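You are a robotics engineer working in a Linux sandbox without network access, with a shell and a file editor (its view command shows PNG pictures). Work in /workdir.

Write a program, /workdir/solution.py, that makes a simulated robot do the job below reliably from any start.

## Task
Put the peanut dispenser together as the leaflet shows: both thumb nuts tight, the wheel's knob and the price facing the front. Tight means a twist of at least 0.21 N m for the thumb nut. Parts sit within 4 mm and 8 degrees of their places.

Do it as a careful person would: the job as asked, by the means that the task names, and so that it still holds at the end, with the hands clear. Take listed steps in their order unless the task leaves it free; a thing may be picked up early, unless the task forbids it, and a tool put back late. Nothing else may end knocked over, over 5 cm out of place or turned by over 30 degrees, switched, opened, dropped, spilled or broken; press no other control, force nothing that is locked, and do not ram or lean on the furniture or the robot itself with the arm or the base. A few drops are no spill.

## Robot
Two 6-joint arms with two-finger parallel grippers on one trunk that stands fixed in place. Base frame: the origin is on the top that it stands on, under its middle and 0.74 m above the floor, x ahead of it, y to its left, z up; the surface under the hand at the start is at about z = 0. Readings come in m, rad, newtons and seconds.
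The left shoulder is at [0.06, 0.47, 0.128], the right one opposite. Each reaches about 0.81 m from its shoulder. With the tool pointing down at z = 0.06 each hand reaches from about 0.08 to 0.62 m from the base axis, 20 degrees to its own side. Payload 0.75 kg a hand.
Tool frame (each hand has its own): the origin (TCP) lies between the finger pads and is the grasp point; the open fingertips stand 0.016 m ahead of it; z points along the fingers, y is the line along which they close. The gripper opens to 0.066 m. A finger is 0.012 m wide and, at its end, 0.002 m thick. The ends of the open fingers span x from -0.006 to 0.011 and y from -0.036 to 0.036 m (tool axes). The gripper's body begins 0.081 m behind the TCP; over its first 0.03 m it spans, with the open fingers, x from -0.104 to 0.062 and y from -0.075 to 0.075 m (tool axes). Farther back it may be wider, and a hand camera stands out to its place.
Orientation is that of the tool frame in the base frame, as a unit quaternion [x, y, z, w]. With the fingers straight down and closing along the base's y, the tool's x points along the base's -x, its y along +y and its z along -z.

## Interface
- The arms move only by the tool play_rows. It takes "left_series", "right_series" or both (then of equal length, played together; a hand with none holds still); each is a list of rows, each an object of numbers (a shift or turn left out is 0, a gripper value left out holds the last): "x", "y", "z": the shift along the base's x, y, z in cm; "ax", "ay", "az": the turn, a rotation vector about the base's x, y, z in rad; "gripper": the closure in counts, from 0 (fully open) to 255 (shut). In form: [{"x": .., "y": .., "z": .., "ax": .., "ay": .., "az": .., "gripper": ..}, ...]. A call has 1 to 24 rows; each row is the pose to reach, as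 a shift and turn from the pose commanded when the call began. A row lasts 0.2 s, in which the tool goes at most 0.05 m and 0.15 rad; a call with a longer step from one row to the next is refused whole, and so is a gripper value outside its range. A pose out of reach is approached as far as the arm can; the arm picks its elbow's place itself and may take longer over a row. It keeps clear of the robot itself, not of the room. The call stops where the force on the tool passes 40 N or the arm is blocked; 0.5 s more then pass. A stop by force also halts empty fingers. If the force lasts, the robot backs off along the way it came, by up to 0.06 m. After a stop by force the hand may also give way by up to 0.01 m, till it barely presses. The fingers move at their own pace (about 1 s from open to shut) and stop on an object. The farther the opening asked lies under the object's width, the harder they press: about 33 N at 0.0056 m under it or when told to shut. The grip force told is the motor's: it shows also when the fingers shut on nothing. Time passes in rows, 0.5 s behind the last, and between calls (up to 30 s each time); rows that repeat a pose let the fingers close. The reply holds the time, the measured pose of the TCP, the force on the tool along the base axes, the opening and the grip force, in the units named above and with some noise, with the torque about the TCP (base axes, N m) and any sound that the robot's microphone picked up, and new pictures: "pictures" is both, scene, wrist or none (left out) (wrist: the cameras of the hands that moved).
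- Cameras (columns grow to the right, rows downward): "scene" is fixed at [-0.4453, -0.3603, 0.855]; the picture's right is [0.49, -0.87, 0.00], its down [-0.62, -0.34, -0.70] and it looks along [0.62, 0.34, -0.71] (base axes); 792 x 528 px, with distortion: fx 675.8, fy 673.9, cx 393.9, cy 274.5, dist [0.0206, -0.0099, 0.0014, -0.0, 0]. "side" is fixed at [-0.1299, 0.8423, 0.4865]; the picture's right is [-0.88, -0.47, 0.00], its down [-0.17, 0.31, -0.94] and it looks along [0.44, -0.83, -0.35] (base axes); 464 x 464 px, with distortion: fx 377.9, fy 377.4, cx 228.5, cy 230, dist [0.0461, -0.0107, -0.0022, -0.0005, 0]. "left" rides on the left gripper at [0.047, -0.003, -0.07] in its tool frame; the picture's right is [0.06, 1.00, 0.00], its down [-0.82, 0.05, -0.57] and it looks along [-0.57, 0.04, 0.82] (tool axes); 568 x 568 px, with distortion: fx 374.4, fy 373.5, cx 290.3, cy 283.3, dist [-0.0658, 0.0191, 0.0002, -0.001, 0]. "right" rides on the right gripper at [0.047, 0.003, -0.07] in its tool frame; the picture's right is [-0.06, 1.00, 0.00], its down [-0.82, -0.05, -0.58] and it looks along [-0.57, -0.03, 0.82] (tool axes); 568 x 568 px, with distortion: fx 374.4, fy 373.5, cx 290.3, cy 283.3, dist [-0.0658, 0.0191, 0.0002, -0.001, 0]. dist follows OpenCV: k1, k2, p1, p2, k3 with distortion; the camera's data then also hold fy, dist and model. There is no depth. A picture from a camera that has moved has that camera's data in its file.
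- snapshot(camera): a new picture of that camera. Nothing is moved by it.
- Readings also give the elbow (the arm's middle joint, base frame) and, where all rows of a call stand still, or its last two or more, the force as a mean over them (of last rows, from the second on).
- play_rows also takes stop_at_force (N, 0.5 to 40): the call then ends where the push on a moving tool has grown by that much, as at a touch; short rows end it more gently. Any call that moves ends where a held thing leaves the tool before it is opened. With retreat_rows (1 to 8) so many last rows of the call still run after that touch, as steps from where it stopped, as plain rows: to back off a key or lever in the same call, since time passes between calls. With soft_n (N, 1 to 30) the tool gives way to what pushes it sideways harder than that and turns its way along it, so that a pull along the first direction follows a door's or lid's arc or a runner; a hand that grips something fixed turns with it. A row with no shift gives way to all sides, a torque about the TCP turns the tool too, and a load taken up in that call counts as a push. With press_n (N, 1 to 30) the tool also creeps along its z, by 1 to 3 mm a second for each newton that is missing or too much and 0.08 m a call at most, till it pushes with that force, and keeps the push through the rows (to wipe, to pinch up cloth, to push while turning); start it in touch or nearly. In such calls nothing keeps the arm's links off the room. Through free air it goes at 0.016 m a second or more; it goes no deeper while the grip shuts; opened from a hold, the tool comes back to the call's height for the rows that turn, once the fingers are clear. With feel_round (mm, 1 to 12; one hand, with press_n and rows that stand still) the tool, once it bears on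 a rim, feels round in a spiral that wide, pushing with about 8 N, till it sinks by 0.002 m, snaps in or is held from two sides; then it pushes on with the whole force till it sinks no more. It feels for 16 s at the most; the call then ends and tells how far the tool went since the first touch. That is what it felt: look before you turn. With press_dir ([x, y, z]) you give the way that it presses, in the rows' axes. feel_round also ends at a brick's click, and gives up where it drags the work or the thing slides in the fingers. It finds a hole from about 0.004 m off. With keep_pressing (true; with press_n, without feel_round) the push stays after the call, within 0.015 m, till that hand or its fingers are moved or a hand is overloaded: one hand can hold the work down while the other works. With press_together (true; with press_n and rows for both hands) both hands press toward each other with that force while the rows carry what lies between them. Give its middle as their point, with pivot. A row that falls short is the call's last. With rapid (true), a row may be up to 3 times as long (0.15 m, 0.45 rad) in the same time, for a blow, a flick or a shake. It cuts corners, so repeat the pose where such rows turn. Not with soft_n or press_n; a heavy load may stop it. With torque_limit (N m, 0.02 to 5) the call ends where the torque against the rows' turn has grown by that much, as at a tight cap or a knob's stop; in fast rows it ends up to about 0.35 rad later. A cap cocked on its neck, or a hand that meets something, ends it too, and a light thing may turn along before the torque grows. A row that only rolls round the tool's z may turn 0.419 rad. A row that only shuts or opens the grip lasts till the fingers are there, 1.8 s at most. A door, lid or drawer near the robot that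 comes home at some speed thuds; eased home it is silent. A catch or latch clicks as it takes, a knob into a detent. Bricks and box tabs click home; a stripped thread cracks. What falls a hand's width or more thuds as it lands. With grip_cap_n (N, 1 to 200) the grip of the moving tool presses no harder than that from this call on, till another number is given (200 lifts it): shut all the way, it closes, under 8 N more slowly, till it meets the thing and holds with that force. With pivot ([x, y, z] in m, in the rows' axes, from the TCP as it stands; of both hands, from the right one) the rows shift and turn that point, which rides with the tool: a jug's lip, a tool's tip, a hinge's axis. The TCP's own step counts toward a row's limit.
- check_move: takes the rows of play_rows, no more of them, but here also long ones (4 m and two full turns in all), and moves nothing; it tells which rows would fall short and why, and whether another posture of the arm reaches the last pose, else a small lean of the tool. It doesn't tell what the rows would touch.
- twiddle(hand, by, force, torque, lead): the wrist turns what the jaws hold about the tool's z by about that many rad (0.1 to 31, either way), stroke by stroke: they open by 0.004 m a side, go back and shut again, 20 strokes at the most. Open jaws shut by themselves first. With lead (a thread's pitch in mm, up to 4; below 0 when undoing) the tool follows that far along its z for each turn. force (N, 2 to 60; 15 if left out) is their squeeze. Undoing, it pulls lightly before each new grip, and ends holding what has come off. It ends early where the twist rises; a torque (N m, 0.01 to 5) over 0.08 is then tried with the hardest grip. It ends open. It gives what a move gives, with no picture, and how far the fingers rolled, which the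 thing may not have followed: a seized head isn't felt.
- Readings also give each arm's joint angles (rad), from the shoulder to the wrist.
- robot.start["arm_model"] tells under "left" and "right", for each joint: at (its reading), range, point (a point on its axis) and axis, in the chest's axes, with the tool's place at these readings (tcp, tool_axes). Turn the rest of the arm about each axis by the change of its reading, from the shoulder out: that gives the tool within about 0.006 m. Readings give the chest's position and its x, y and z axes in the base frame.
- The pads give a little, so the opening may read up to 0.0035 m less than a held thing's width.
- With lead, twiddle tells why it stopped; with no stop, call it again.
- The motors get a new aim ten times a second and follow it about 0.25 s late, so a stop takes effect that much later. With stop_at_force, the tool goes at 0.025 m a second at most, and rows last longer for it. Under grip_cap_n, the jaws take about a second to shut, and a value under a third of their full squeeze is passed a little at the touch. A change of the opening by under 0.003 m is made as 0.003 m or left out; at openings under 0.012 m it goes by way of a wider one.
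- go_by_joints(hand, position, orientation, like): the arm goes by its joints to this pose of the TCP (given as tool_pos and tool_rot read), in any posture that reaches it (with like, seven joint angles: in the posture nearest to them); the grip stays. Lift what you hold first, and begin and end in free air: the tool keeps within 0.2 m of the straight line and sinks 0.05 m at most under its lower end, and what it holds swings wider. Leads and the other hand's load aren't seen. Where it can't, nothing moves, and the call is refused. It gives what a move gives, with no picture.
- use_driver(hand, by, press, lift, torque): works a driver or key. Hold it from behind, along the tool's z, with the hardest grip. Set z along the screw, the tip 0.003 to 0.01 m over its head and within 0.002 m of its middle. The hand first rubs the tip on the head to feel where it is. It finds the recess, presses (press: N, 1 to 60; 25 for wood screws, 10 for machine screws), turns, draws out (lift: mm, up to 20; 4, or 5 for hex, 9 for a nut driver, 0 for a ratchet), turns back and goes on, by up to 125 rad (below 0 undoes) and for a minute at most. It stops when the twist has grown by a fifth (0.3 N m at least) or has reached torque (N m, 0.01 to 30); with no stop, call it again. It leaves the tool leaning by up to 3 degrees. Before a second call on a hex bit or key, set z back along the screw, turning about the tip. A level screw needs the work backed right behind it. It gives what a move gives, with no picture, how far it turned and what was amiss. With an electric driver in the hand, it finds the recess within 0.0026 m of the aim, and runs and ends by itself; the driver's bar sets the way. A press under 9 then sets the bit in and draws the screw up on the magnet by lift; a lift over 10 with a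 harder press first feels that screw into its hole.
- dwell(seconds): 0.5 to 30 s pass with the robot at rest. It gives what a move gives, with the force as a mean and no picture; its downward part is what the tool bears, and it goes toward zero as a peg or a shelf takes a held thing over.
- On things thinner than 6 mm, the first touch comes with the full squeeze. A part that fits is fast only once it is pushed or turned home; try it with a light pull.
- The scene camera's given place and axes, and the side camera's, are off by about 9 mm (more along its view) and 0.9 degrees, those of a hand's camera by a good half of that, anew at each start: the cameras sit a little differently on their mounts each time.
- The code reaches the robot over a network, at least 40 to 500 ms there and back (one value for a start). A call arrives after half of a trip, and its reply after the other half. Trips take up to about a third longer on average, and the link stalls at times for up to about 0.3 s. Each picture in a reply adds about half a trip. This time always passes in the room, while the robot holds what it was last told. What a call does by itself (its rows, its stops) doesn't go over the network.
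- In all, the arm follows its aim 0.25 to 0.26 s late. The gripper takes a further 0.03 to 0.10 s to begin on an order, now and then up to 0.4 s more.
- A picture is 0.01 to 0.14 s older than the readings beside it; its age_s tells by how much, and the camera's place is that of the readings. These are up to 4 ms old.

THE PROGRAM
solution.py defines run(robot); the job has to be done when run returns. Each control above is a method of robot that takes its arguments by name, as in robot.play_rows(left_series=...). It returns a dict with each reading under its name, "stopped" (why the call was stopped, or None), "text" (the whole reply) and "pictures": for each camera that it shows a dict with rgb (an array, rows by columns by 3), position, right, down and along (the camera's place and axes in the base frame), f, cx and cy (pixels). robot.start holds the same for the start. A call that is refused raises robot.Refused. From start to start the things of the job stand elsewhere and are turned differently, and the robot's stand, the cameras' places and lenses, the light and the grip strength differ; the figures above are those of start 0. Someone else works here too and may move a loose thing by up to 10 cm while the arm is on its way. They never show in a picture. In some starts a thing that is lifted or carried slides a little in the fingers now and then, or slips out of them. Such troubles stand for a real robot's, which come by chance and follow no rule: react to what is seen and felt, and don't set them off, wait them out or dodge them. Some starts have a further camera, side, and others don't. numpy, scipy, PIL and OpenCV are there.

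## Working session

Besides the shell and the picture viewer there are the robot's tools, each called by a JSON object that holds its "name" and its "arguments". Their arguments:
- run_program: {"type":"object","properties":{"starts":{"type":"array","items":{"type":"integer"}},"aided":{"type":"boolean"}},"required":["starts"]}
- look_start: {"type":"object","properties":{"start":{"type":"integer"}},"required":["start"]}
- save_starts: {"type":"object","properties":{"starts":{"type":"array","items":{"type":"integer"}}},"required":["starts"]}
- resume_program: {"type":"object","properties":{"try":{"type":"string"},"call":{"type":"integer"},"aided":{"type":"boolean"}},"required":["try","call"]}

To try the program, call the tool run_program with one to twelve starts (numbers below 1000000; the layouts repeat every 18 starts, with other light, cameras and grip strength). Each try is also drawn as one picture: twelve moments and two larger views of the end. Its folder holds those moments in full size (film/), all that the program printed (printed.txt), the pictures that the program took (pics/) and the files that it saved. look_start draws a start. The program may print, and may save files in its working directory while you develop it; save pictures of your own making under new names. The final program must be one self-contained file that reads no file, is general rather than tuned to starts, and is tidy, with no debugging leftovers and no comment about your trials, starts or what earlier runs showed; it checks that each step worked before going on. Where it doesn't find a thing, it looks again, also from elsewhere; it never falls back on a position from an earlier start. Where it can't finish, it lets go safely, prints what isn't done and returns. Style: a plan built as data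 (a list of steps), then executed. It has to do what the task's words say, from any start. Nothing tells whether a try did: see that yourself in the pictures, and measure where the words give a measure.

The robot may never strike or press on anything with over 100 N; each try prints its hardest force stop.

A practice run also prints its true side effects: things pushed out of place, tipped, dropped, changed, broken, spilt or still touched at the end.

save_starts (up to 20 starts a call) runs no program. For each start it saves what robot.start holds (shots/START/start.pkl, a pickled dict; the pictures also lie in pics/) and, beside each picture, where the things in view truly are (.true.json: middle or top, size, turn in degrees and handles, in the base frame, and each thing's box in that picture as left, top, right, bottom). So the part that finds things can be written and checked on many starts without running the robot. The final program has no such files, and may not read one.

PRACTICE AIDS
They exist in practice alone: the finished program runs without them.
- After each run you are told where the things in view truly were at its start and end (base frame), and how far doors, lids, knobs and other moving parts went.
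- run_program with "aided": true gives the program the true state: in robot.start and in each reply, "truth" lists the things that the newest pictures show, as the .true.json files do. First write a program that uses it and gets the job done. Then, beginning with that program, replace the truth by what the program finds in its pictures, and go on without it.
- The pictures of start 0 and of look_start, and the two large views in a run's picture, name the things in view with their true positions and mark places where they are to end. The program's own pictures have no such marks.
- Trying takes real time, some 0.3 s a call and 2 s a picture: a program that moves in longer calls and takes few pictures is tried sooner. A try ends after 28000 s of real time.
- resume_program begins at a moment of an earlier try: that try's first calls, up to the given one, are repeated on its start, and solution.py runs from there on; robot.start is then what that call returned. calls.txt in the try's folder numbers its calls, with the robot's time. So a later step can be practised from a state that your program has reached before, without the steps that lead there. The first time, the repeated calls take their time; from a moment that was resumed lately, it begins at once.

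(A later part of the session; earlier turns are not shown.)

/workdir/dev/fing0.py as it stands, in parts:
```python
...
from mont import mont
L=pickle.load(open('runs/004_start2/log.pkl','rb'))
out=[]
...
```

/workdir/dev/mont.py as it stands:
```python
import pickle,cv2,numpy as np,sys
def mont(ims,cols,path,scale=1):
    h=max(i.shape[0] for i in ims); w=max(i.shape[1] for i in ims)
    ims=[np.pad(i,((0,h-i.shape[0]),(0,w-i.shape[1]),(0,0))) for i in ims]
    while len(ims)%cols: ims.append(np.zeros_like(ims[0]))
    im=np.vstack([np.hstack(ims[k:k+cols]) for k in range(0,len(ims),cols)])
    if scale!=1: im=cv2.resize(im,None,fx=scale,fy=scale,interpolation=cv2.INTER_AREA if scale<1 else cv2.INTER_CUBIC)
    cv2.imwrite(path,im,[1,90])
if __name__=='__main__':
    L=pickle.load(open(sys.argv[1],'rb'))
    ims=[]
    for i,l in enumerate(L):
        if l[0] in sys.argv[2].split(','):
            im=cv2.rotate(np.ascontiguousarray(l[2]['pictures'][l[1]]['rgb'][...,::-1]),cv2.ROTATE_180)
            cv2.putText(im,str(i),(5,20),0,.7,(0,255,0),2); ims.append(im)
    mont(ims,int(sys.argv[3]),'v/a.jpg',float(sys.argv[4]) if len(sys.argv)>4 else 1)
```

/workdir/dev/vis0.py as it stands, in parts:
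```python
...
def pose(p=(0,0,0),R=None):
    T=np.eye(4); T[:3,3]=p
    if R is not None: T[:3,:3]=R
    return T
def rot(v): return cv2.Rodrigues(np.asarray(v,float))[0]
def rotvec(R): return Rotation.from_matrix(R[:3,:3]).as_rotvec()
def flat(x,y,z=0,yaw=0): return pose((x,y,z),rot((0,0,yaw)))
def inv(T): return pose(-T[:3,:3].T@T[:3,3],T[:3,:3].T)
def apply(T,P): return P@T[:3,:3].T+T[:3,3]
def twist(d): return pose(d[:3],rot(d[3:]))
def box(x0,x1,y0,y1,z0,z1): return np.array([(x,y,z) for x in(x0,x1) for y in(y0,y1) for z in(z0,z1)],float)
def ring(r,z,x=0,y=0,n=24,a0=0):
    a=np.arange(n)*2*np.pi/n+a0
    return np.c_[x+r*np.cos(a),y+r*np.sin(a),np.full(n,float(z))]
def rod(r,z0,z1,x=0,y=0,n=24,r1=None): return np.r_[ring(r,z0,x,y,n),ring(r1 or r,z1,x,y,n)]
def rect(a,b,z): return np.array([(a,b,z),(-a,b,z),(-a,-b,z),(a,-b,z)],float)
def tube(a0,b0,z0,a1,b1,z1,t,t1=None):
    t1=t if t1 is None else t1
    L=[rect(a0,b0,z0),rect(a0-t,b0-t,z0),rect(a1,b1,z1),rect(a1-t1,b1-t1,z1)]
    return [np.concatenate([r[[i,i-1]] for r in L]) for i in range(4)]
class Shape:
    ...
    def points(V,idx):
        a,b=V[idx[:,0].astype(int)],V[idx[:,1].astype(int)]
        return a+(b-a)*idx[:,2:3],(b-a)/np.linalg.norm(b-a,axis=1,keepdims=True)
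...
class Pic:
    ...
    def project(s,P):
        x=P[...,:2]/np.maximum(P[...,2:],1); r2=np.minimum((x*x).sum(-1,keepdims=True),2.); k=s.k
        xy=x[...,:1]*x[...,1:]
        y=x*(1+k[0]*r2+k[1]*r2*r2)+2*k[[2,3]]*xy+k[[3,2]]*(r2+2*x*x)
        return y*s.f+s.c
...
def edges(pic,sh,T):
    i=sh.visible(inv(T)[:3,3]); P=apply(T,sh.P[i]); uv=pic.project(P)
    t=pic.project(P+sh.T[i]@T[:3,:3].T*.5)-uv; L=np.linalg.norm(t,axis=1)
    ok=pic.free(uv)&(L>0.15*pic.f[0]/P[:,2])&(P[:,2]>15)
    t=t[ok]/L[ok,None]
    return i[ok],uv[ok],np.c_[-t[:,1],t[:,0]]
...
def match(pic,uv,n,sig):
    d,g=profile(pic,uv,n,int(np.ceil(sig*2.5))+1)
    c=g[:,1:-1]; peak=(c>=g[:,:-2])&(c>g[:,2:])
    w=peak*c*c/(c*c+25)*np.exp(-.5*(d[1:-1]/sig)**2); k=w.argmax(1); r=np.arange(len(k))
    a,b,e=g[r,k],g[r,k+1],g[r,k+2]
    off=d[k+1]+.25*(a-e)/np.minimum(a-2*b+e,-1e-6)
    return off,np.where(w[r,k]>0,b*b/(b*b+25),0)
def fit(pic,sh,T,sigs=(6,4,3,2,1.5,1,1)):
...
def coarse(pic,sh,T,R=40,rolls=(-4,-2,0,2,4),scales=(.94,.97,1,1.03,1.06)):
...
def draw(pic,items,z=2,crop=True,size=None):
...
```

View /workdir/v/a.jpg

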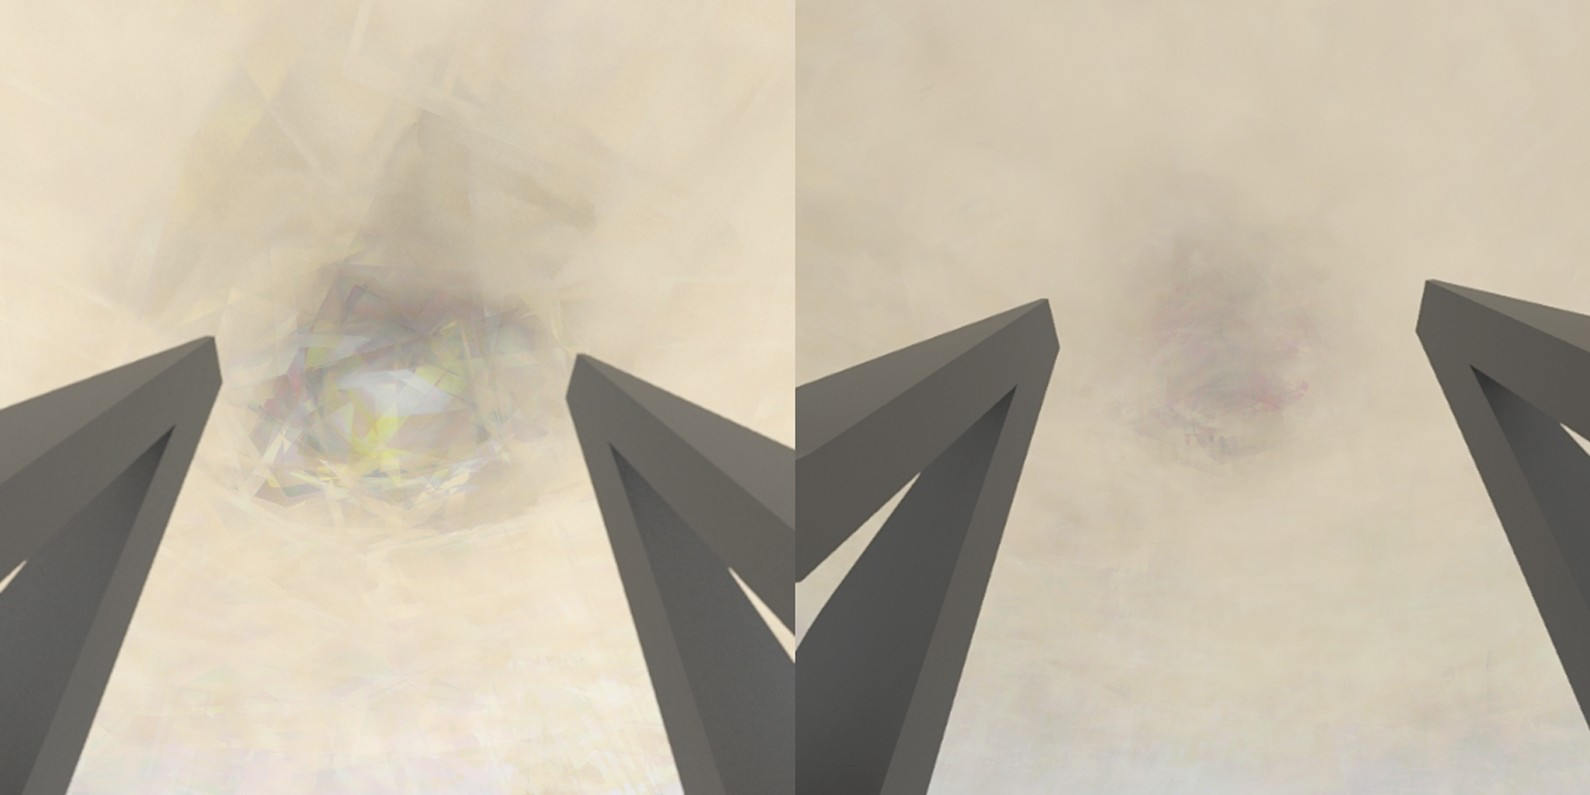

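```bash
cd /workdir; cat > dev/models0.py <<'EOF'
from vis0 import *
def foot(p):
    S=[np.r_[rect(p.a,p.b,p.z0),rect(p.a,p.b,p.h)]]
    for s in(-1,1):
        S+=[rod(p.pr,p.h,p.ph,s*p.px,p.py),rod(p.sr,p.ph,p.top,s*p.px,p.py)]
        X=lambda a,b:(s*a,s*b)
        S+=[box(*X(p.ba,p.ba+p.bt),p.py-p.bb-p.bt,p.py+p.bb+p.bt,p.h,p.bh)]
        for t in(-1,1): S+=[box(*X(p.be,p.ba),p.py+t*p.bb,p.py+t*(p.bb+p.bt),p.h,p.bh)]
    S+=[v+(p.sx,p.sy,0) for v in tube(p.sa,p.sb,p.h,p.sa,p.sb,p.sh,p.st)]
    return S,[]
def dish(p):
    S=tube(p.a,p.b,0,p.a,p.b,p.h,p.t)+[box(-p.a+p.t,p.a-p.t,-p.b+p.t,p.b-p.t,0,p.fl)]
    S+=[box(s*p.d0,s*p.d1,-p.b+p.t,p.b-p.t,p.fl,p.h) for s in(-1,1)]
    return S,[]
def bridge(p):
    S=tube(p.fa,p.fb,0,p.fa,p.fb,p.h,p.t)+[box(s*p.fa,s*p.a,-p.b,p.b,0,p.h) for s in(-1,1)]
    return S,[ring(p.hr,p.h,s*p.hx) for s in(-1,1)]
def board(p):
    S=[box(-p.a,p.a,-p.b,p.b,0,p.h)]+[box(s*p.r0,s*p.r1,p.ry0,p.ry1,p.h,p.rh) for s in(-1,1)]
    S+=[box(-p.sa,p.sa,p.sy0,p.sy1,p.h,p.sh)]
    return S,[]
def plate(p): return [box(-p.a,p.a,-p.b,p.b,0,p.h)],[]
def cup(p): return [rod(p.r0,0,p.h,r1=p.r,n=32)],[]
def nut(p): return [rod(p.r,0,p.h,n=32)],[ring(p.hr,p.h)]
def spout(p):
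    return tube(p.a,p.a,p.z1,p.a,p.a,p.h,p.t)+[np.r_[rect(p.c,p.c,0),rect(p.b,p.b,p.z0),rect(p.b,p.b,p.z1)]],[]
def housing(p):
    a,t=p.a,p.t
    S=[box(s*a,s*(a-t),-a,a,p.z0,p.h) for s in(-1,1)]
    for s in(-1,1):
        S+=[box(-a+t,a-t,s*a,s*(a-t),p.z0,p.nz)]
        for u in(-1,1):
            S+=[np.array([(u*x,y,z) for x,z in((a-t,p.nz),(p.n0,p.nz),(p.n0,p.cz),(p.n1,p.h),(a-t,p.h)) for y in(s*a,s*(a-t))])]
    return S+[np.r_[rect(p.c0,p.c0,0),rect(p.c,p.c,p.z0)]],[]
def wheel(p):
    M=rot((-np.pi/2,0,0)).T
    S=[rod(p.kr,p.k0,p.k1)@M,rod(p.ar,p.k1,p.a1)@M,rod(p.hr,p.v0,p.v1)@M]
    S+=[box(-p.vr,p.vr,p.v0,p.v1,-p.vt,p.vt)@rot((0,k*np.pi/3,0)).T for k in range(3)]
    return [v+(0,0,17.2) for v in S],[]
def hopper(p):
    S=[np.r_[rect(p.a,p.b,p.h),rect(p.a,p.b,p.z2),rect(p.n,p.b,p.z1)],np.r_[rect(p.c,p.c,p.z1),rect(p.c0,p.c0,0)]]
    return S,[rect(p.a-p.t,p.b-p.t,p.h)]+[np.array([(x,s*p.b,z) for x,z in((-p.la,p.l0),(p.la,p.l0),(p.la,p.l1),(-p.la,p.l1))]) for s in(-1,1)]
def lid(p):
    return [box(-p.a,p.a,-p.b,p.b,p.z0,p.z1),box(-p.c,p.c,-p.d,p.d,0,p.z0),rod(p.sr,p.z1,p.k0),rod(p.kr,p.k0,p.h)],[]
PAR=dict(
 foot=dict(a=100,b=70,z0=0,h=12,pr=9,ph=88,px=70,py=8,sr=4,top=108,ba=51,bb=30,bt=3,bh=16,be=28,sx=-62,sy=-58,sa=36,sb=8,sh=22,st=4),
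 dish=dict(a=50,b=29,h=18,t=4,fl=3,d0=24,d1=28),
 bridge=dict(fa=30,fb=30,h=8,t=5,a=85,b=15,hr=5,hx=70),
 board=dict(a=100,b=62.5,h=6,r0=40,r1=50,ry0=-52,ry1=8,rh=18,sa=38,sy0=39,sy1=57,sh=18),
 plate=dict(a=30,b=3,h=42),cup=dict(r0=21,r=22.3,h=40),nut=dict(r=14.8,h=15,hr=4),
 spout=dict(a=28,z1=28,h=42,t=3.5,c=16,b=24,z0=22),
 housing=dict(a=28,t=3.5,z0=8,h=50,nz=30,n0=5,cz=45,n1=8,c=23.5,c0=23),
 wheel=dict(kr=14,k0=-45,k1=-35,ar=4,a1=34,hr=6,v0=-20,v1=20,vr=19,vt=1.2),
 hopper=dict(a=60,b=28,h=108,z2=48,n=28,z1=8,c=23.5,c0=23,t=3,la=42,l0=65,l1=90),
 lid=dict(a=61,b=29,z0=6,z1=10,c=56,d=24,sr=7,k0=22,kr=11,h=34))
from types import SimpleNamespace as NS
def geom(n,p): return globals()[n](NS(**p))
def make(n,p=None,**k):
    S,M=geom(n,p or PAR[n]); return Shape(S,M,**k)
EOF
cat > dev/ba.py <<'EOF'
import sys,json,os; sys.path.insert(0,'dev')
from models0 import *
from mont import mont
from scipy.optimize import least_squares
FIX=dict(foot='a z0 top',dish='a',bridge='a h',board='a',plate='a h',cup='h',nut='r h',spout='a h',housing='a h',wheel='vr v0',hopper='a h',lid='a h')
def load(run):
    L=pickle.load(open(f'runs/{run}/log.pkl','rb')); T={}
    for t in L[0][2]['truth']:
        n=t['name'].split()[-1]; T[n+'2' if n in T else n]=flat(t['centre'][0]*1e3,t['centre'][1]*1e3,t['foot_top_z'][0]*1e3,np.radians(t['yaw']))
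    return L,T
def getpic(l):
    p=Pic(l[2]['pictures'][l[1]]); p.mask=cv2.imread(f'v/fmask_{l[1]}.png',0)>0; return p
def bundle(n,par,views,sigs=(4,3,2,2,1.5,1.2,1,1),fix=None,extra={}):
    free=[k for k in par if k not in (fix or FIX[n]).split()]; par=dict(par)
    for sig in sigs:
        sh=make(n,par); obs=[]
        for pic,T in views:
            i,uv,nn=edges(pic,sh,T); off,w=match(pic,uv,nn,sig); obs.append((i,uv+off[:,None]*nn,nn,w))
        def pts(p):
            S,M=geom(n,p); return Shape.points(np.concatenate(S+M),sh.idx)[0]
        for it in range(3):
            P0=pts(par); D=np.array([(pts({**par,k:par[k]+.01})-P0)/.01 for k in free]); N=len(free)+6*len(views)
            H=np.zeros((N,N)); g=np.zeros(N); H[range(N),range(N)]=[2]*len(free)+([.01]*3+[30]*3)*len(views); rs=[]
            for v,((pic,T),(i,tgt,nn,w)) in enumerate(zip(views,obs)):
                P=apply(T,P0[i]); r=((tgt-pic.project(P))*nn).sum(1)
                a=np.c_[nn,-(nn*P[:,:2]).sum(1)/P[:,2]]*pic.f[0]/P[:,2:]@T[:3,:3]
                J=np.c_[(D[:,i]*a).sum(2).T,a,np.cross(P0[i],a)]; W=w/(1+(r/(.5*sig))**2)
                ix=np.r_[:len(free),len(free)+6*v+np.arange(6)]; H[np.ix_(ix,ix)]+=J.T@(J*W[:,None]); g[ix]+=J.T@(W*r); rs.append((w*np.exp(-.5*(r/.8)**2)).mean())
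            d=np.linalg.solve(H,g)
            for k,x in zip(free,d): par[k]+=x
            views=[(pic,T@twist(d[len(free)+6*v:][:6])) for v,(pic,T) in enumerate(views)]
    print(n,{k:round(float(v),2) for k,v in par.items()},np.round(rs,2))
    return par,views
if __name__=='__main__':
    L,TR=load('004_start2')
    for n in sys.argv[1].split(','):
        par=PAR[n]; sh=make(n); views=[]; tag={'board':'bridge','nut':'nut2'}.get(n,n)
        for l in L[1:]:
            if l[0]==tag:
                pic=getpic(l); T=inv(pic.T)@TR['nut2' if n=='nut' else n]
                if n=='wheel': T=T@flat(0,6)
                T=coarse(pic,sh,T,R=50); T,s=fit(pic,sh,T,(4,3)); views.append((pic,T))
        if len(sys.argv)<3: par,views=bundle(n,par,views)
        sh=make(n,par); pickle.dump((par,[T for p,T in views]),open(f'v/{n}.pkl','wb'))
        mont([draw(p,[(sh,T)],z=2 if n not in('foot','board','bridge') else 1.6) for p,T in views][-6:],3,f'v/{n}.jpg')
EOF
time python3 dev/ba.py foot,dish,bridge,board,plate,cup,nut,spout,housing,wheel,hopper,lid
```

```text
foot {'a': 100.0, 'b': 69.5, 'z0': 0.0, 'h': 12.4, 'pr': 8.95, 'ph': 88.38, 'px': 70.62, 'py': 10.01, 'sr': 3.8, 'top': 108.0, 'ba': 52.16, 'bb': 30.62, 'bt': 1.81, 'bh': 12.87, 'be': 27.25, 'sx': -63.83, 'sy': -56.02, 'sa': 37.27, 'sb': 8.97, 'sh': 22.63, 'st': 5.78} [0.58 0.69 0.68 0.78 0.74 0.56]
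dish {'a': 50.0, 'b': 29.02, 'h': 17.41, 't': 5.47, 'fl': 3.86, 'd0': 23.63, 'd1': 27.04} [0.69 0.71 0.75 0.76 0.75 0.71 0.74]
bridge {'fa': 29.9, 'fb': 29.76, 'h': 8.0, 't': 5.43, 'a': 85.0, 'b': 14.87, 'hr': 4.65, 'hx': 70.13} [0.74 0.8  0.75 0.69 0.7  0.72 0.69]
board {'a': 100.0, 'b': 62.4, 'h': 0.03, 'r0': 41.17, 'r1': 52.11, 'ry0': -51.91, 'ry1': 7.64, 'rh': 10.78, 'sa': 40.0, 'sy0': 36.25, 'sy1': 56.89, 'sh': 11.29} [0.72 0.5  0.44 0.72 0.43 0.73 0.67]
plate {'a': 30.0, 'b': 2.85, 'h': 42.0} [0.79 0.63 0.73 0.7  0.77 0.6  0.68]
cup {'r0': 22.25, 'r': 22.7, 'h': 40.0} [0.83 0.69 0.62 0.64 0.73 0.67 0.66]
nut {'r': 14.8, 'h': 15.0, 'hr': 4.13} [0.92 0.82 0.84 0.8  0.85 0.84 0.78]
spout {'a': 28.0, 'z1': 26.23, 'h': 42.0, 't': 3.28, 'c': 16.16, 'b': 26.75, 'z0': 25.12} [0.57 0.82 0.81 0.77 0.78 0.83]
housing {'a': 28.0, 't': 3.12, 'z0': 8.72, 'h': 50.0, 'nz': 30.08, 'n0': 4.88, 'cz': 46.05, 'n1': 8.09, 'c': 26.0, 'c0': 22.48} [0.86 0.73 0.76 0.78 0.8  0.8  0.8 ]
wheel {'kr': 14.38, 'k0': -47.71, 'k1': -39.05, 'ar': 4.1, 'a1': 30.58, 'hr': 7.32, 'v0': -20.0, 'v1': 18.39, 'vr': 19.0, 'vt': 1.49} [0.78 0.71 0.73 0.66 0.66 0.77 0.53]
hopper {'a': 60.0, 'b': 27.99, 'h': 108.0, 'z2': 48.23, 'n': 19.6, 'z1': 7.19, 'c': 27.74, 'c0': 22.76, 't': 3.0, 'la': 40.02, 'l0': 63.69, 'l1': 91.44} [0.9  0.68 0.81 0.82 0.72 0.72 0.8 ]
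lid {'a': 61.0, 'b': 28.97, 'z0': 9.28, 'z1': 11.01, 'c': 56.36, 'd': 22.6, 'sr': 7.12, 'k0': 21.95, 'kr': 11.4, 'h': 34.0} [0.92 0.85 0.89 0.82 0.76 0.85 0.79]
real	0m24.240s
user	0m23.649s
sys	0m0.836s
```

View /workdir/v/foot.jpg

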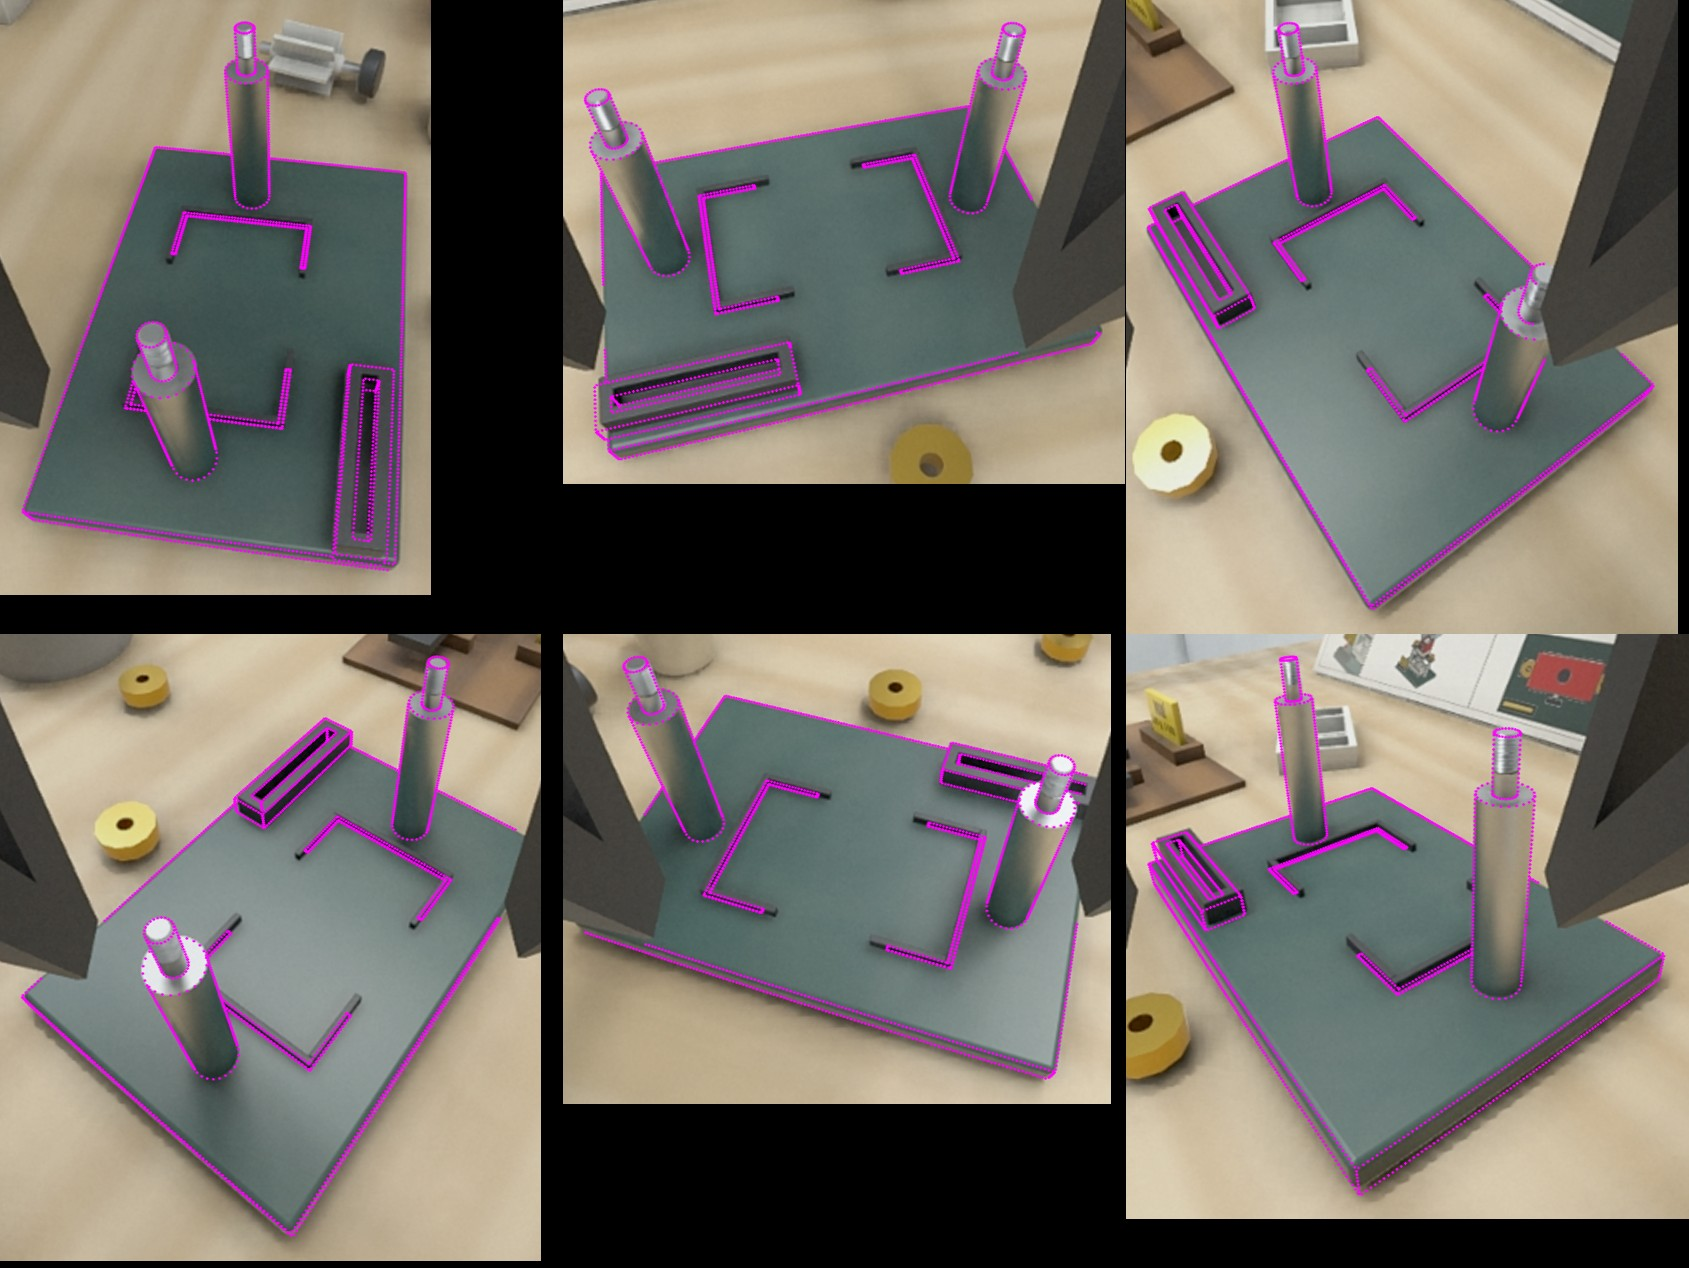

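```bash
cd /workdir; cat > dev/ov.py <<'EOF'
import sys; sys.path.insert(0,'dev')
from ba import *
L,TR=load('004_start2'); ims=[]
for spec in sys.argv[1:]:
    n,ks=spec.split(':'); par,Ts=pickle.load(open(f'v/{n}.pkl','rb')); tag={'board':'bridge','nut':'nut2'}.get(n,n)
    ls=[l for l in L[1:] if l[0]==tag]; sh=make(n,par,step=3)
    for k in ks:
        im=draw(getpic(ls[int(k)]),[(sh,Ts[int(k)])],z=3); f=420/max(im.shape[:2]); ims.append(cv2.resize(im,None,fx=f,fy=f,interpolation=cv2.INTER_AREA))
mont(ims,4,'v/a.jpg')
EOF
python3 dev/ov.py dish:06 spout:15 housing:036 wheel:036 hopper:036 lid:6 board:26
```

```text
(no output)
```

View /workdir/v/a.jpg

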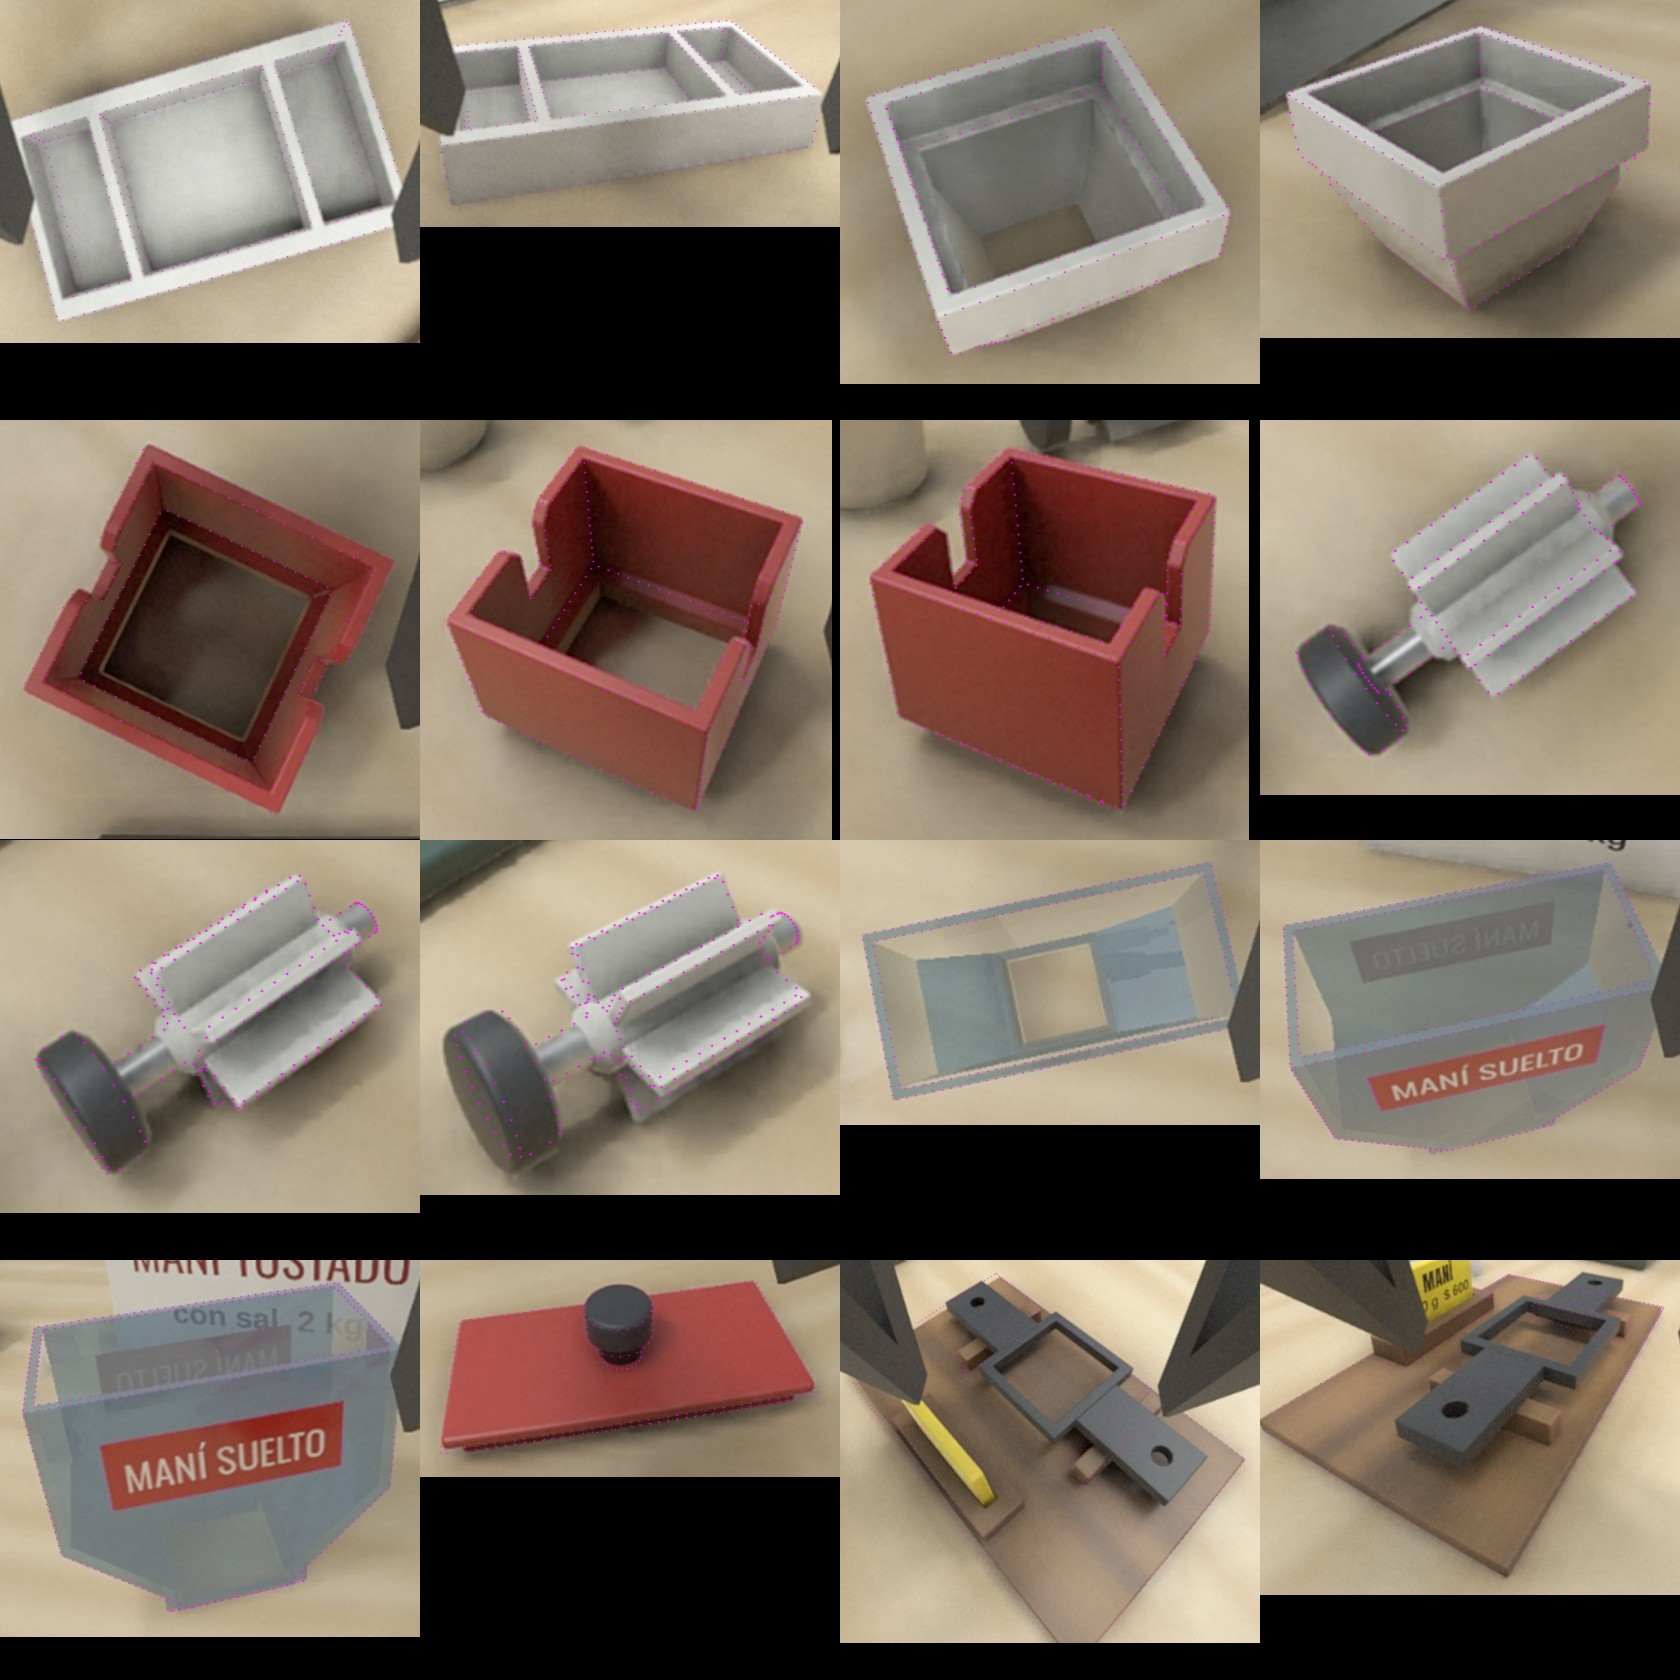

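```bash
cd /workdir; cat > dev/kin0.py <<'EOF'
import sys; sys.path.insert(0,'dev')
from ba import *
L,TR=load('004_start2')
np.set_printoptions(precision=1,suppress=True,linewidth=170)
for n in 'dish,bridge,foot,cup,spout,housing,hopper,lid'.split(','):
    par,Ts=pickle.load(open(f'v/{n}.pkl','rb')); ls=[l for l in L[1:] if l[0]==n]
    if n=='cup': continue
    for l,T in zip(ls,Ts):
        h=l[1]; pic=getpic(l); true=TR[n]@inv(T); st=l[3]
        tool=pose(np.array(st[h+'_tool_pos'])*1e3,Rotation.from_quat(st[h+'_tool_rot']).as_matrix())
        M=inv(tool)@pic.T; tt=true@inv(M); q=np.array(st[h+'_joint angles']); az=q[0]*(1 if h=='right' else -1); A=rot((0,0,az))
        print(n,h,np.round(np.degrees(q[[0,1,3,4,5,6]])),'dp(arm frame)',A.T@(tt[:3,3]-tool[:3,3]),'drot',np.degrees(A.T@rotvec(tt[:3,:3]@tool[:3,:3].T)))
print(M)
EOF
python3 dev/kin0.py
```

```text
dish left [ 47.  48.  49.  -0. 116.  -0.] dp(arm frame) [-7.7 -3.6 -2.3] drot [ 1.6 -1.7 -0.1]
dish left [  43.   32.   74.    1.   76. -144.] dp(arm frame) [ 9.  -2.1 -3. ] drot [ 1.3 -2.9  0.1]
dish left [ 41.  22.  90.   1.  68. -76.] dp(arm frame) [ 1.8  3.1 -3.2] drot [ 1.4 -2.  -0. ]
dish left [ 47.  16. 100.   0.  64.  -1.] dp(arm frame) [-5.  -3.5 -3. ] drot [ 1.  -1.5 -0.2]
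dish left [52. 22. 90. -1. 69. 76.] dp(arm frame) [ -0.4 -13.   -2.8] drot [ 0.3 -1.7 -0.1]
dish left [ 50.  31.  74.  -1.  76. 143.] dp(arm frame) [  8.1 -11.9  -3.5] drot [ 0.5 -2.3  0. ]
dish left [ 47.   3. 127.  -0.  24.  -0.] dp(arm frame) [-3.4 -5.6 -3. ] drot [ 0.4 -1.5 -0.6]
bridge left [ 62.  14.  96.  -0. 102.  -0.] dp(arm frame) [-3.5 -1.  -1.8] drot [ 0.7 -1.1 -0.1]
bridge left [  55.    5.  107.    1.   69. -147.] dp(arm frame) [11.6 -2.4 -1.7] drot [ 1.4 -2.6  0.2]
bridge left [ 50.  -8. 121.   1.  66. -83.] dp(arm frame) [ 3.7  4.  -2.4] drot [ 1.3 -2.3  0.3]
bridge left [ 61. -17. 130.   0.  66.  -1.] dp(arm frame) [-2.9 -2.5 -2.6] drot [ 0.7 -1.7  0.2]
bridge left [ 73.  -7. 121.  -1.  67.  82.] dp(arm frame) [  5.9 -12.8   1.8] drot [-1.  -0.9  0.6]
bridge left [ 68.   5. 107.  -1.  70. 146.] dp(arm frame) [ 12.2 -10.2  -2.1] drot [-0.3 -2.   0.3]
bridge left [ 61. -37. 156.   0.  36.  -1.] dp(arm frame) [-1.7 -4.7 -1.2] drot [ 0.3 -1.5  0.1]
foot right [ 67.  39.  42.  -0. 101. 146.] dp(arm frame) [-1.7 12.6 -0.3] drot [ 2.  -1.7 -0.5]
foot right [73. 15. 82. -1. 85. 83.] dp(arm frame) [-2.4  7.7 -0.7] drot [ 1.5 -1.3 -1.2]
foot right [ 61.   0. 101.  -0.  80.   0.] dp(arm frame) [2.2 2.4 0.6] drot [ 1.3 -1.9 -1.2]
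foot right [ 48.  13.  83.   1.  85. -83.] dp(arm frame) [ 6.3  7.5 -0.8] drot [ 1.6 -2.7 -1.5]
foot right [  53.   39.   42.    0.  101. -147.] dp(arm frame) [ 3.9 12.9 -0.5] drot [ 1.7 -2.2 -0.7]
foot right [ 60. -22. 136.   1.  40.  -1.] dp(arm frame) [1.3 0.9 3.3] drot [ 1.3 -2.  -2.2]
spout right [ 38.  50.  39.  -1.  92. 143.] dp(arm frame) [-2.5 11.4  5.1] drot [ 1.8 -1.2 -1. ]
spout right [40. 35. 66. -1. 80. 75.] dp(arm frame) [-5.6  0.9 -0.2] drot [ 1.8 -2.  -1. ]
spout right [35. 28. 78. -0. 74. -0.] dp(arm frame) [ 1.5 -2.4  0.1] drot [ 1.1 -2.2 -1.5]
spout right [ 30.  35.  65.   1.  80. -75.] dp(arm frame) [6.7 2.4 0.3] drot [ 1.9 -2.5 -1.1]
spout right [  31.   50.   39.    1.   93. -143.] dp(arm frame) [2.6 8.3 0.1] drot [ 2.3 -2.3 -1. ]
spout right [ 35.  13. 110.   1.  31.  -1.] dp(arm frame) [-0.2 -6.   4.1] drot [ 1.1 -2.2 -2.2]
housing right [ 51. -10. 132.  -0.  90.   0.] dp(arm frame) [ 1.   3.2 -5.5] drot [ 1.2 -1.9 -2. ]
housing right [ 59. -25. 142.  -0.  64. 149.] dp(arm frame) [-2.3 14.  -0.8] drot [ 1.5 -1.7 -2. ]
housing right [ 69. -36. 149.  -1.  68.  88.] dp(arm frame) [-4.1  9.4 -1.1] drot [ 1.3 -1.6 -1.7]
housing right [ 51. -48. 151.  -0.  76.   0.] dp(arm frame) [ 2.3  4.  -1.1] drot [ 1.1 -2.4 -1.7]
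housing right [ 33. -38. 147.   1.  71. -88.] dp(arm frame) [ 5.9  7.9 -0.6] drot [ 2.3 -3.1 -1.9]
housing right [  41.  -26.  140.    1.   67. -149.] dp(arm frame) [ 3.1 13.7 -0.7] drot [ 2.  -1.9 -1.8]
housing right [ 39. -83. 160.   5.  78. -12.] dp(arm frame) [ 2.  -0.8  3.6] drot [ 1.9 -2.7 -1.1]
hopper right [ 14.   6.  89.   0. 118.   0.] dp(arm frame) [-0.7 -3.1 -6.1] drot [ 1.4 -2.4 -1.1]
hopper right [ 22.  -1.  96.  -0.  87. 148.] dp(arm frame) [-4.9  5.6 -0.7] drot [ 2.8 -1.8 -1.7]
hopper right [ 29. -16. 111.  -1.  86.  86.] dp(arm frame) [-6.3  3.6 -1.8] drot [ 1.6 -2.  -1.3]
hopper right [ 14. -27. 120.   0.  87.   0.] dp(arm frame) [ 1.5 -1.8 -1.3] drot [ 1.5 -2.4 -1.3]
hopper right [ -1. -16. 111.   1.  86. -85.] dp(arm frame) [ 5.8  2.4 -1.1] drot [ 2.3 -2.8 -1.4]
hopper right [   6.   -1.   96.    0.   87. -148.] dp(arm frame) [ 1.6  7.5 -0.9] drot [ 2.5 -2.3 -1.4]
hopper right [ 13. -54. 145.   0.  64.  -1.] dp(arm frame) [ 1.  -2.1  2.7] drot [ 1.7 -2.5 -1.4]
lid right [-20. -14. 125.   0. 101.  -0.] dp(arm frame) [-0.6 -2.8 -6.2] drot [ 0.8 -3.1 -1.6]
lid right [-10. -27. 133.  -1.  75. 149.] dp(arm frame) [-7.8  8.3  0.6] drot [ 1.8 -3.7 -1.5]
lid right [ -1. -39. 140.  -1.  79.  89.] dp(arm frame) [-4.9  1.  -0.5] drot [ 2.4 -1.4 -1.5]
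lid right [-20. -49. 145.   0.  84.  -0.] dp(arm frame) [ 4.7 -4.3 -0.7] drot [ 1.7 -1.7 -1.2]
lid right [-39. -39. 140.   1.  78. -89.] dp(arm frame) [ 5.4  4.6 -1.6] drot [ 1.6 -4.  -1.7]
lid right [ -30.  -27.  133.    0.   74. -149.] dp(arm frame) [ 1.2  4.2 -1.3] drot [ 3.2 -3.4 -1.8]
lid right [-28. -83. 159.   3.  79.  -7.] dp(arm frame) [9.7 0.9 5.6] drot [ 1.7  0.1 -0.9]
[[ -0.1  -0.8  -0.6  47.9]
 [  1.   -0.   -0.    3.8]
 [ -0.   -0.6   0.8 -68.5]
 [  0.    0.    0.    1. ]]
```

```bash
cd /workdir; cat > dev/kin1.py <<'EOF'
import sys; sys.path.insert(0,'dev')
from ba import *
np.set_printoptions(precision=2,suppress=True,linewidth=170)
SH={'left':np.array([60,470,128.]),'right':np.array([60,-470,128.])}
def Rz(a): return pose(R=rot((0,0,a)))
def Ry(a): return pose(R=rot((0,a,0)))
def chain(h,q):
    A=[pose(SH[h])@Rz(q[0])]; A.append(A[-1]@Ry(q[1])); A.append(A[-1]@pose((60,0,300))@Ry(q[2]))
    A.append(A[-1]@pose((0,0,200))@Rz(q[3])); A.append(A[-1]@pose((0,0,100))@Ry(q[4])); A.append(A[-1]@Rz(q[5])@pose((0,0,199.7)))
    return A
def getq(st,h):
    q=np.array(st[h+'_joint angles'])[[0,1,3,4,5,6]]
    return q*([-1,1,1,-1,1,-1] if h=='left' else 1)
def toolpose(st,h): return pose(np.array(st[h+'_tool_pos'])*1e3,Rotation.from_quat(st[h+'_tool_rot']).as_matrix())
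AX=[2,1,1,2,1,2]
def grav(h,q):
    A=chain(h,q); com=[(1,apply(A[1],np.array([20,0,200.])),.8),(2,apply(A[2],np.array([0,0,140.])),.7),(4,apply(A[5],np.array([-8,0,-125.])),.85)]
    return np.array([sum(np.cross(c-A[j][:3,3],(0,0,-m*9.81e-3))@A[j][:3,AX[j]] for k,c,m in com if k>=j or (k==4)) for j in range(6)])
def solve(obs,h,nobj,verbose=True):
    def res(x,full=False):
        out=[]
        for q,g,M,Tw,Tc,o in obs:
            cam=chain(h,q+x[:6]*.01+x[12:18]*g*.01)[-1]@M@twist(np.r_[x[6:9],x[9:12]*.01])
            d=x[18+3*o:][:3]; W=Tw@flat(d[0],d[1],0,d[2]*.01); P=cam@Tc
            out.append(np.r_[P[:3,3]-W[:3,3],np.degrees(rotvec(P[:3,:3]@W[:3,:3].T))])
        if full: return np.array(out)
        return np.r_[(np.array(out)*[1,1,1,3,3,3]).ravel(),x[:18]/10,x[18:]*2]
    r=least_squares(res,np.zeros(18+3*nobj),loss='soft_l1'); x=r.x
    print(h,'off deg',np.degrees(x[:6]*.01),'mount',x[6:9],np.degrees(x[9:12]*.01),'sag deg/Nm',np.degrees(x[12:18]*.01),'obj',x[18:])
    R=res(x,True); print('rms',R.std(0),'mad',np.median(abs(R),0)*1.48); return R
if __name__=='__main__':
  L,TR=load('004_start2')
  for h,names in(('left','dish,bridge'),('right','foot,spout,housing,hopper,lid')):
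    obs=[]
    for o,n in enumerate(names.split(',')):
        par,Ts=pickle.load(open(f'v/{n}.pkl','rb')); ls=[l for l in L[1:] if l[0]==n]
        for l,T in zip(ls,Ts):
            q=getq(l[3],h); tool=toolpose(l[3],h); e=inv(chain(h,q)[-1])@tool
            obs.append((q,grav(h,q),inv(tool)@getpic(l).T,TR[n],T,o))
            if o==0: print(e[:3,3],np.degrees(rotvec(e)),grav(h,q))
    solve(obs,h,o+1)
EOF
python3 dev/kin1.py
```

```text
[ 0.33  0.02 -0.34] [ 0.01 -0.18 -0.1 ] [ 0.    8.4   3.15 -0.   -0.28 -0.  ]
[-0.53 -0.21 -0.3 ] [-0.06 -0.13 -0.04] [ 0.    7.39  3.27  0.04 -0.07 -0.  ]
[-0.06 -0.22 -0.62] [-0.05 -0.07 -0.01] [ 0.    6.49  3.22  0.07  0.01 -0.  ]
[ 0.12  0.22 -0.23] [ 0.04  0.05 -0.03] [ 0.    5.89  3.21  0.    0.07 -0.  ]
[-0.25  0.08 -0.68] [ 0.1  -0.1   0.06] [ 0.    6.49  3.23 -0.07  0.01  0.  ]
[-0.33  0.29 -0.16] [ 0.02 -0.11 -0.1 ] [ 0.    7.37  3.27 -0.05 -0.07  0.  ]
[ 1.06 -0.21 -0.08] [ 0.02  0.   -0.15] [ 0.    4.39  2.96 -0.    0.33  0.  ]
left off deg [-1.18 -1.02  1.24  0.86 -1.86 -1.  ] mount [ 0.53 -7.74 -1.49] [ 0.46  0.49 -0.32] sag deg/Nm [-0.    0.09 -0.23  2.27  0.5   0.04] obj [-1.4  -1.01  0.09 -0.59  0.66 -0.42]
rms [0.7  0.74 0.9  0.24 0.51 0.14] mad [0.75 0.69 0.55 0.23 0.39 0.12]
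[-0.44 -0.22  0.35] [ 0.03 -0.13  0.05] [ 0.    8.01  3.35  0.04 -0.07 -0.  ]
[-0.08 -0.48 -0.64] [-0.19 -0.14  0.06] [ 0.    6.02  3.43  0.08 -0.01 -0.  ]
[0.54 0.55 0.49] [-0.01  0.02 -0.  ] [ 0.    4.53  3.46  0.    0.06 -0.  ]
[-0.47  0.28 -0.33] [-0.04 -0.09  0.03] [ 0.    5.9   3.44 -0.07 -0.    0.  ]
[-0.58 -0.16 -0.28] [-0.02 -0.15  0.08] [ 0.    8.03  3.34 -0.04 -0.07  0.  ]
[-0.29  0.04 -0.16] [-0.03 -0.11  0.07] [ 0.    2.17  3.49 -0.    0.33  0.  ]
right off deg [-0.18 -1.17  2.    1.83 -2.31 -0.04] mount [-4.4   1.55  0.24] [-0.24 -0.91  0.42] sag deg/Nm [-0.    0.07 -0.25  1.23  0.29  0.04] obj [ 0.09  2.61  0.04 -2.29  0.45 -0.09 -2.75  1.78  0.27  0.9  -2.36  0.41 -2.11  1.02  0.22]
rms [0.8  1.29 1.54 0.44 0.64 0.15] mad [0.58 0.75 1.26 0.37 0.47 0.14]
```

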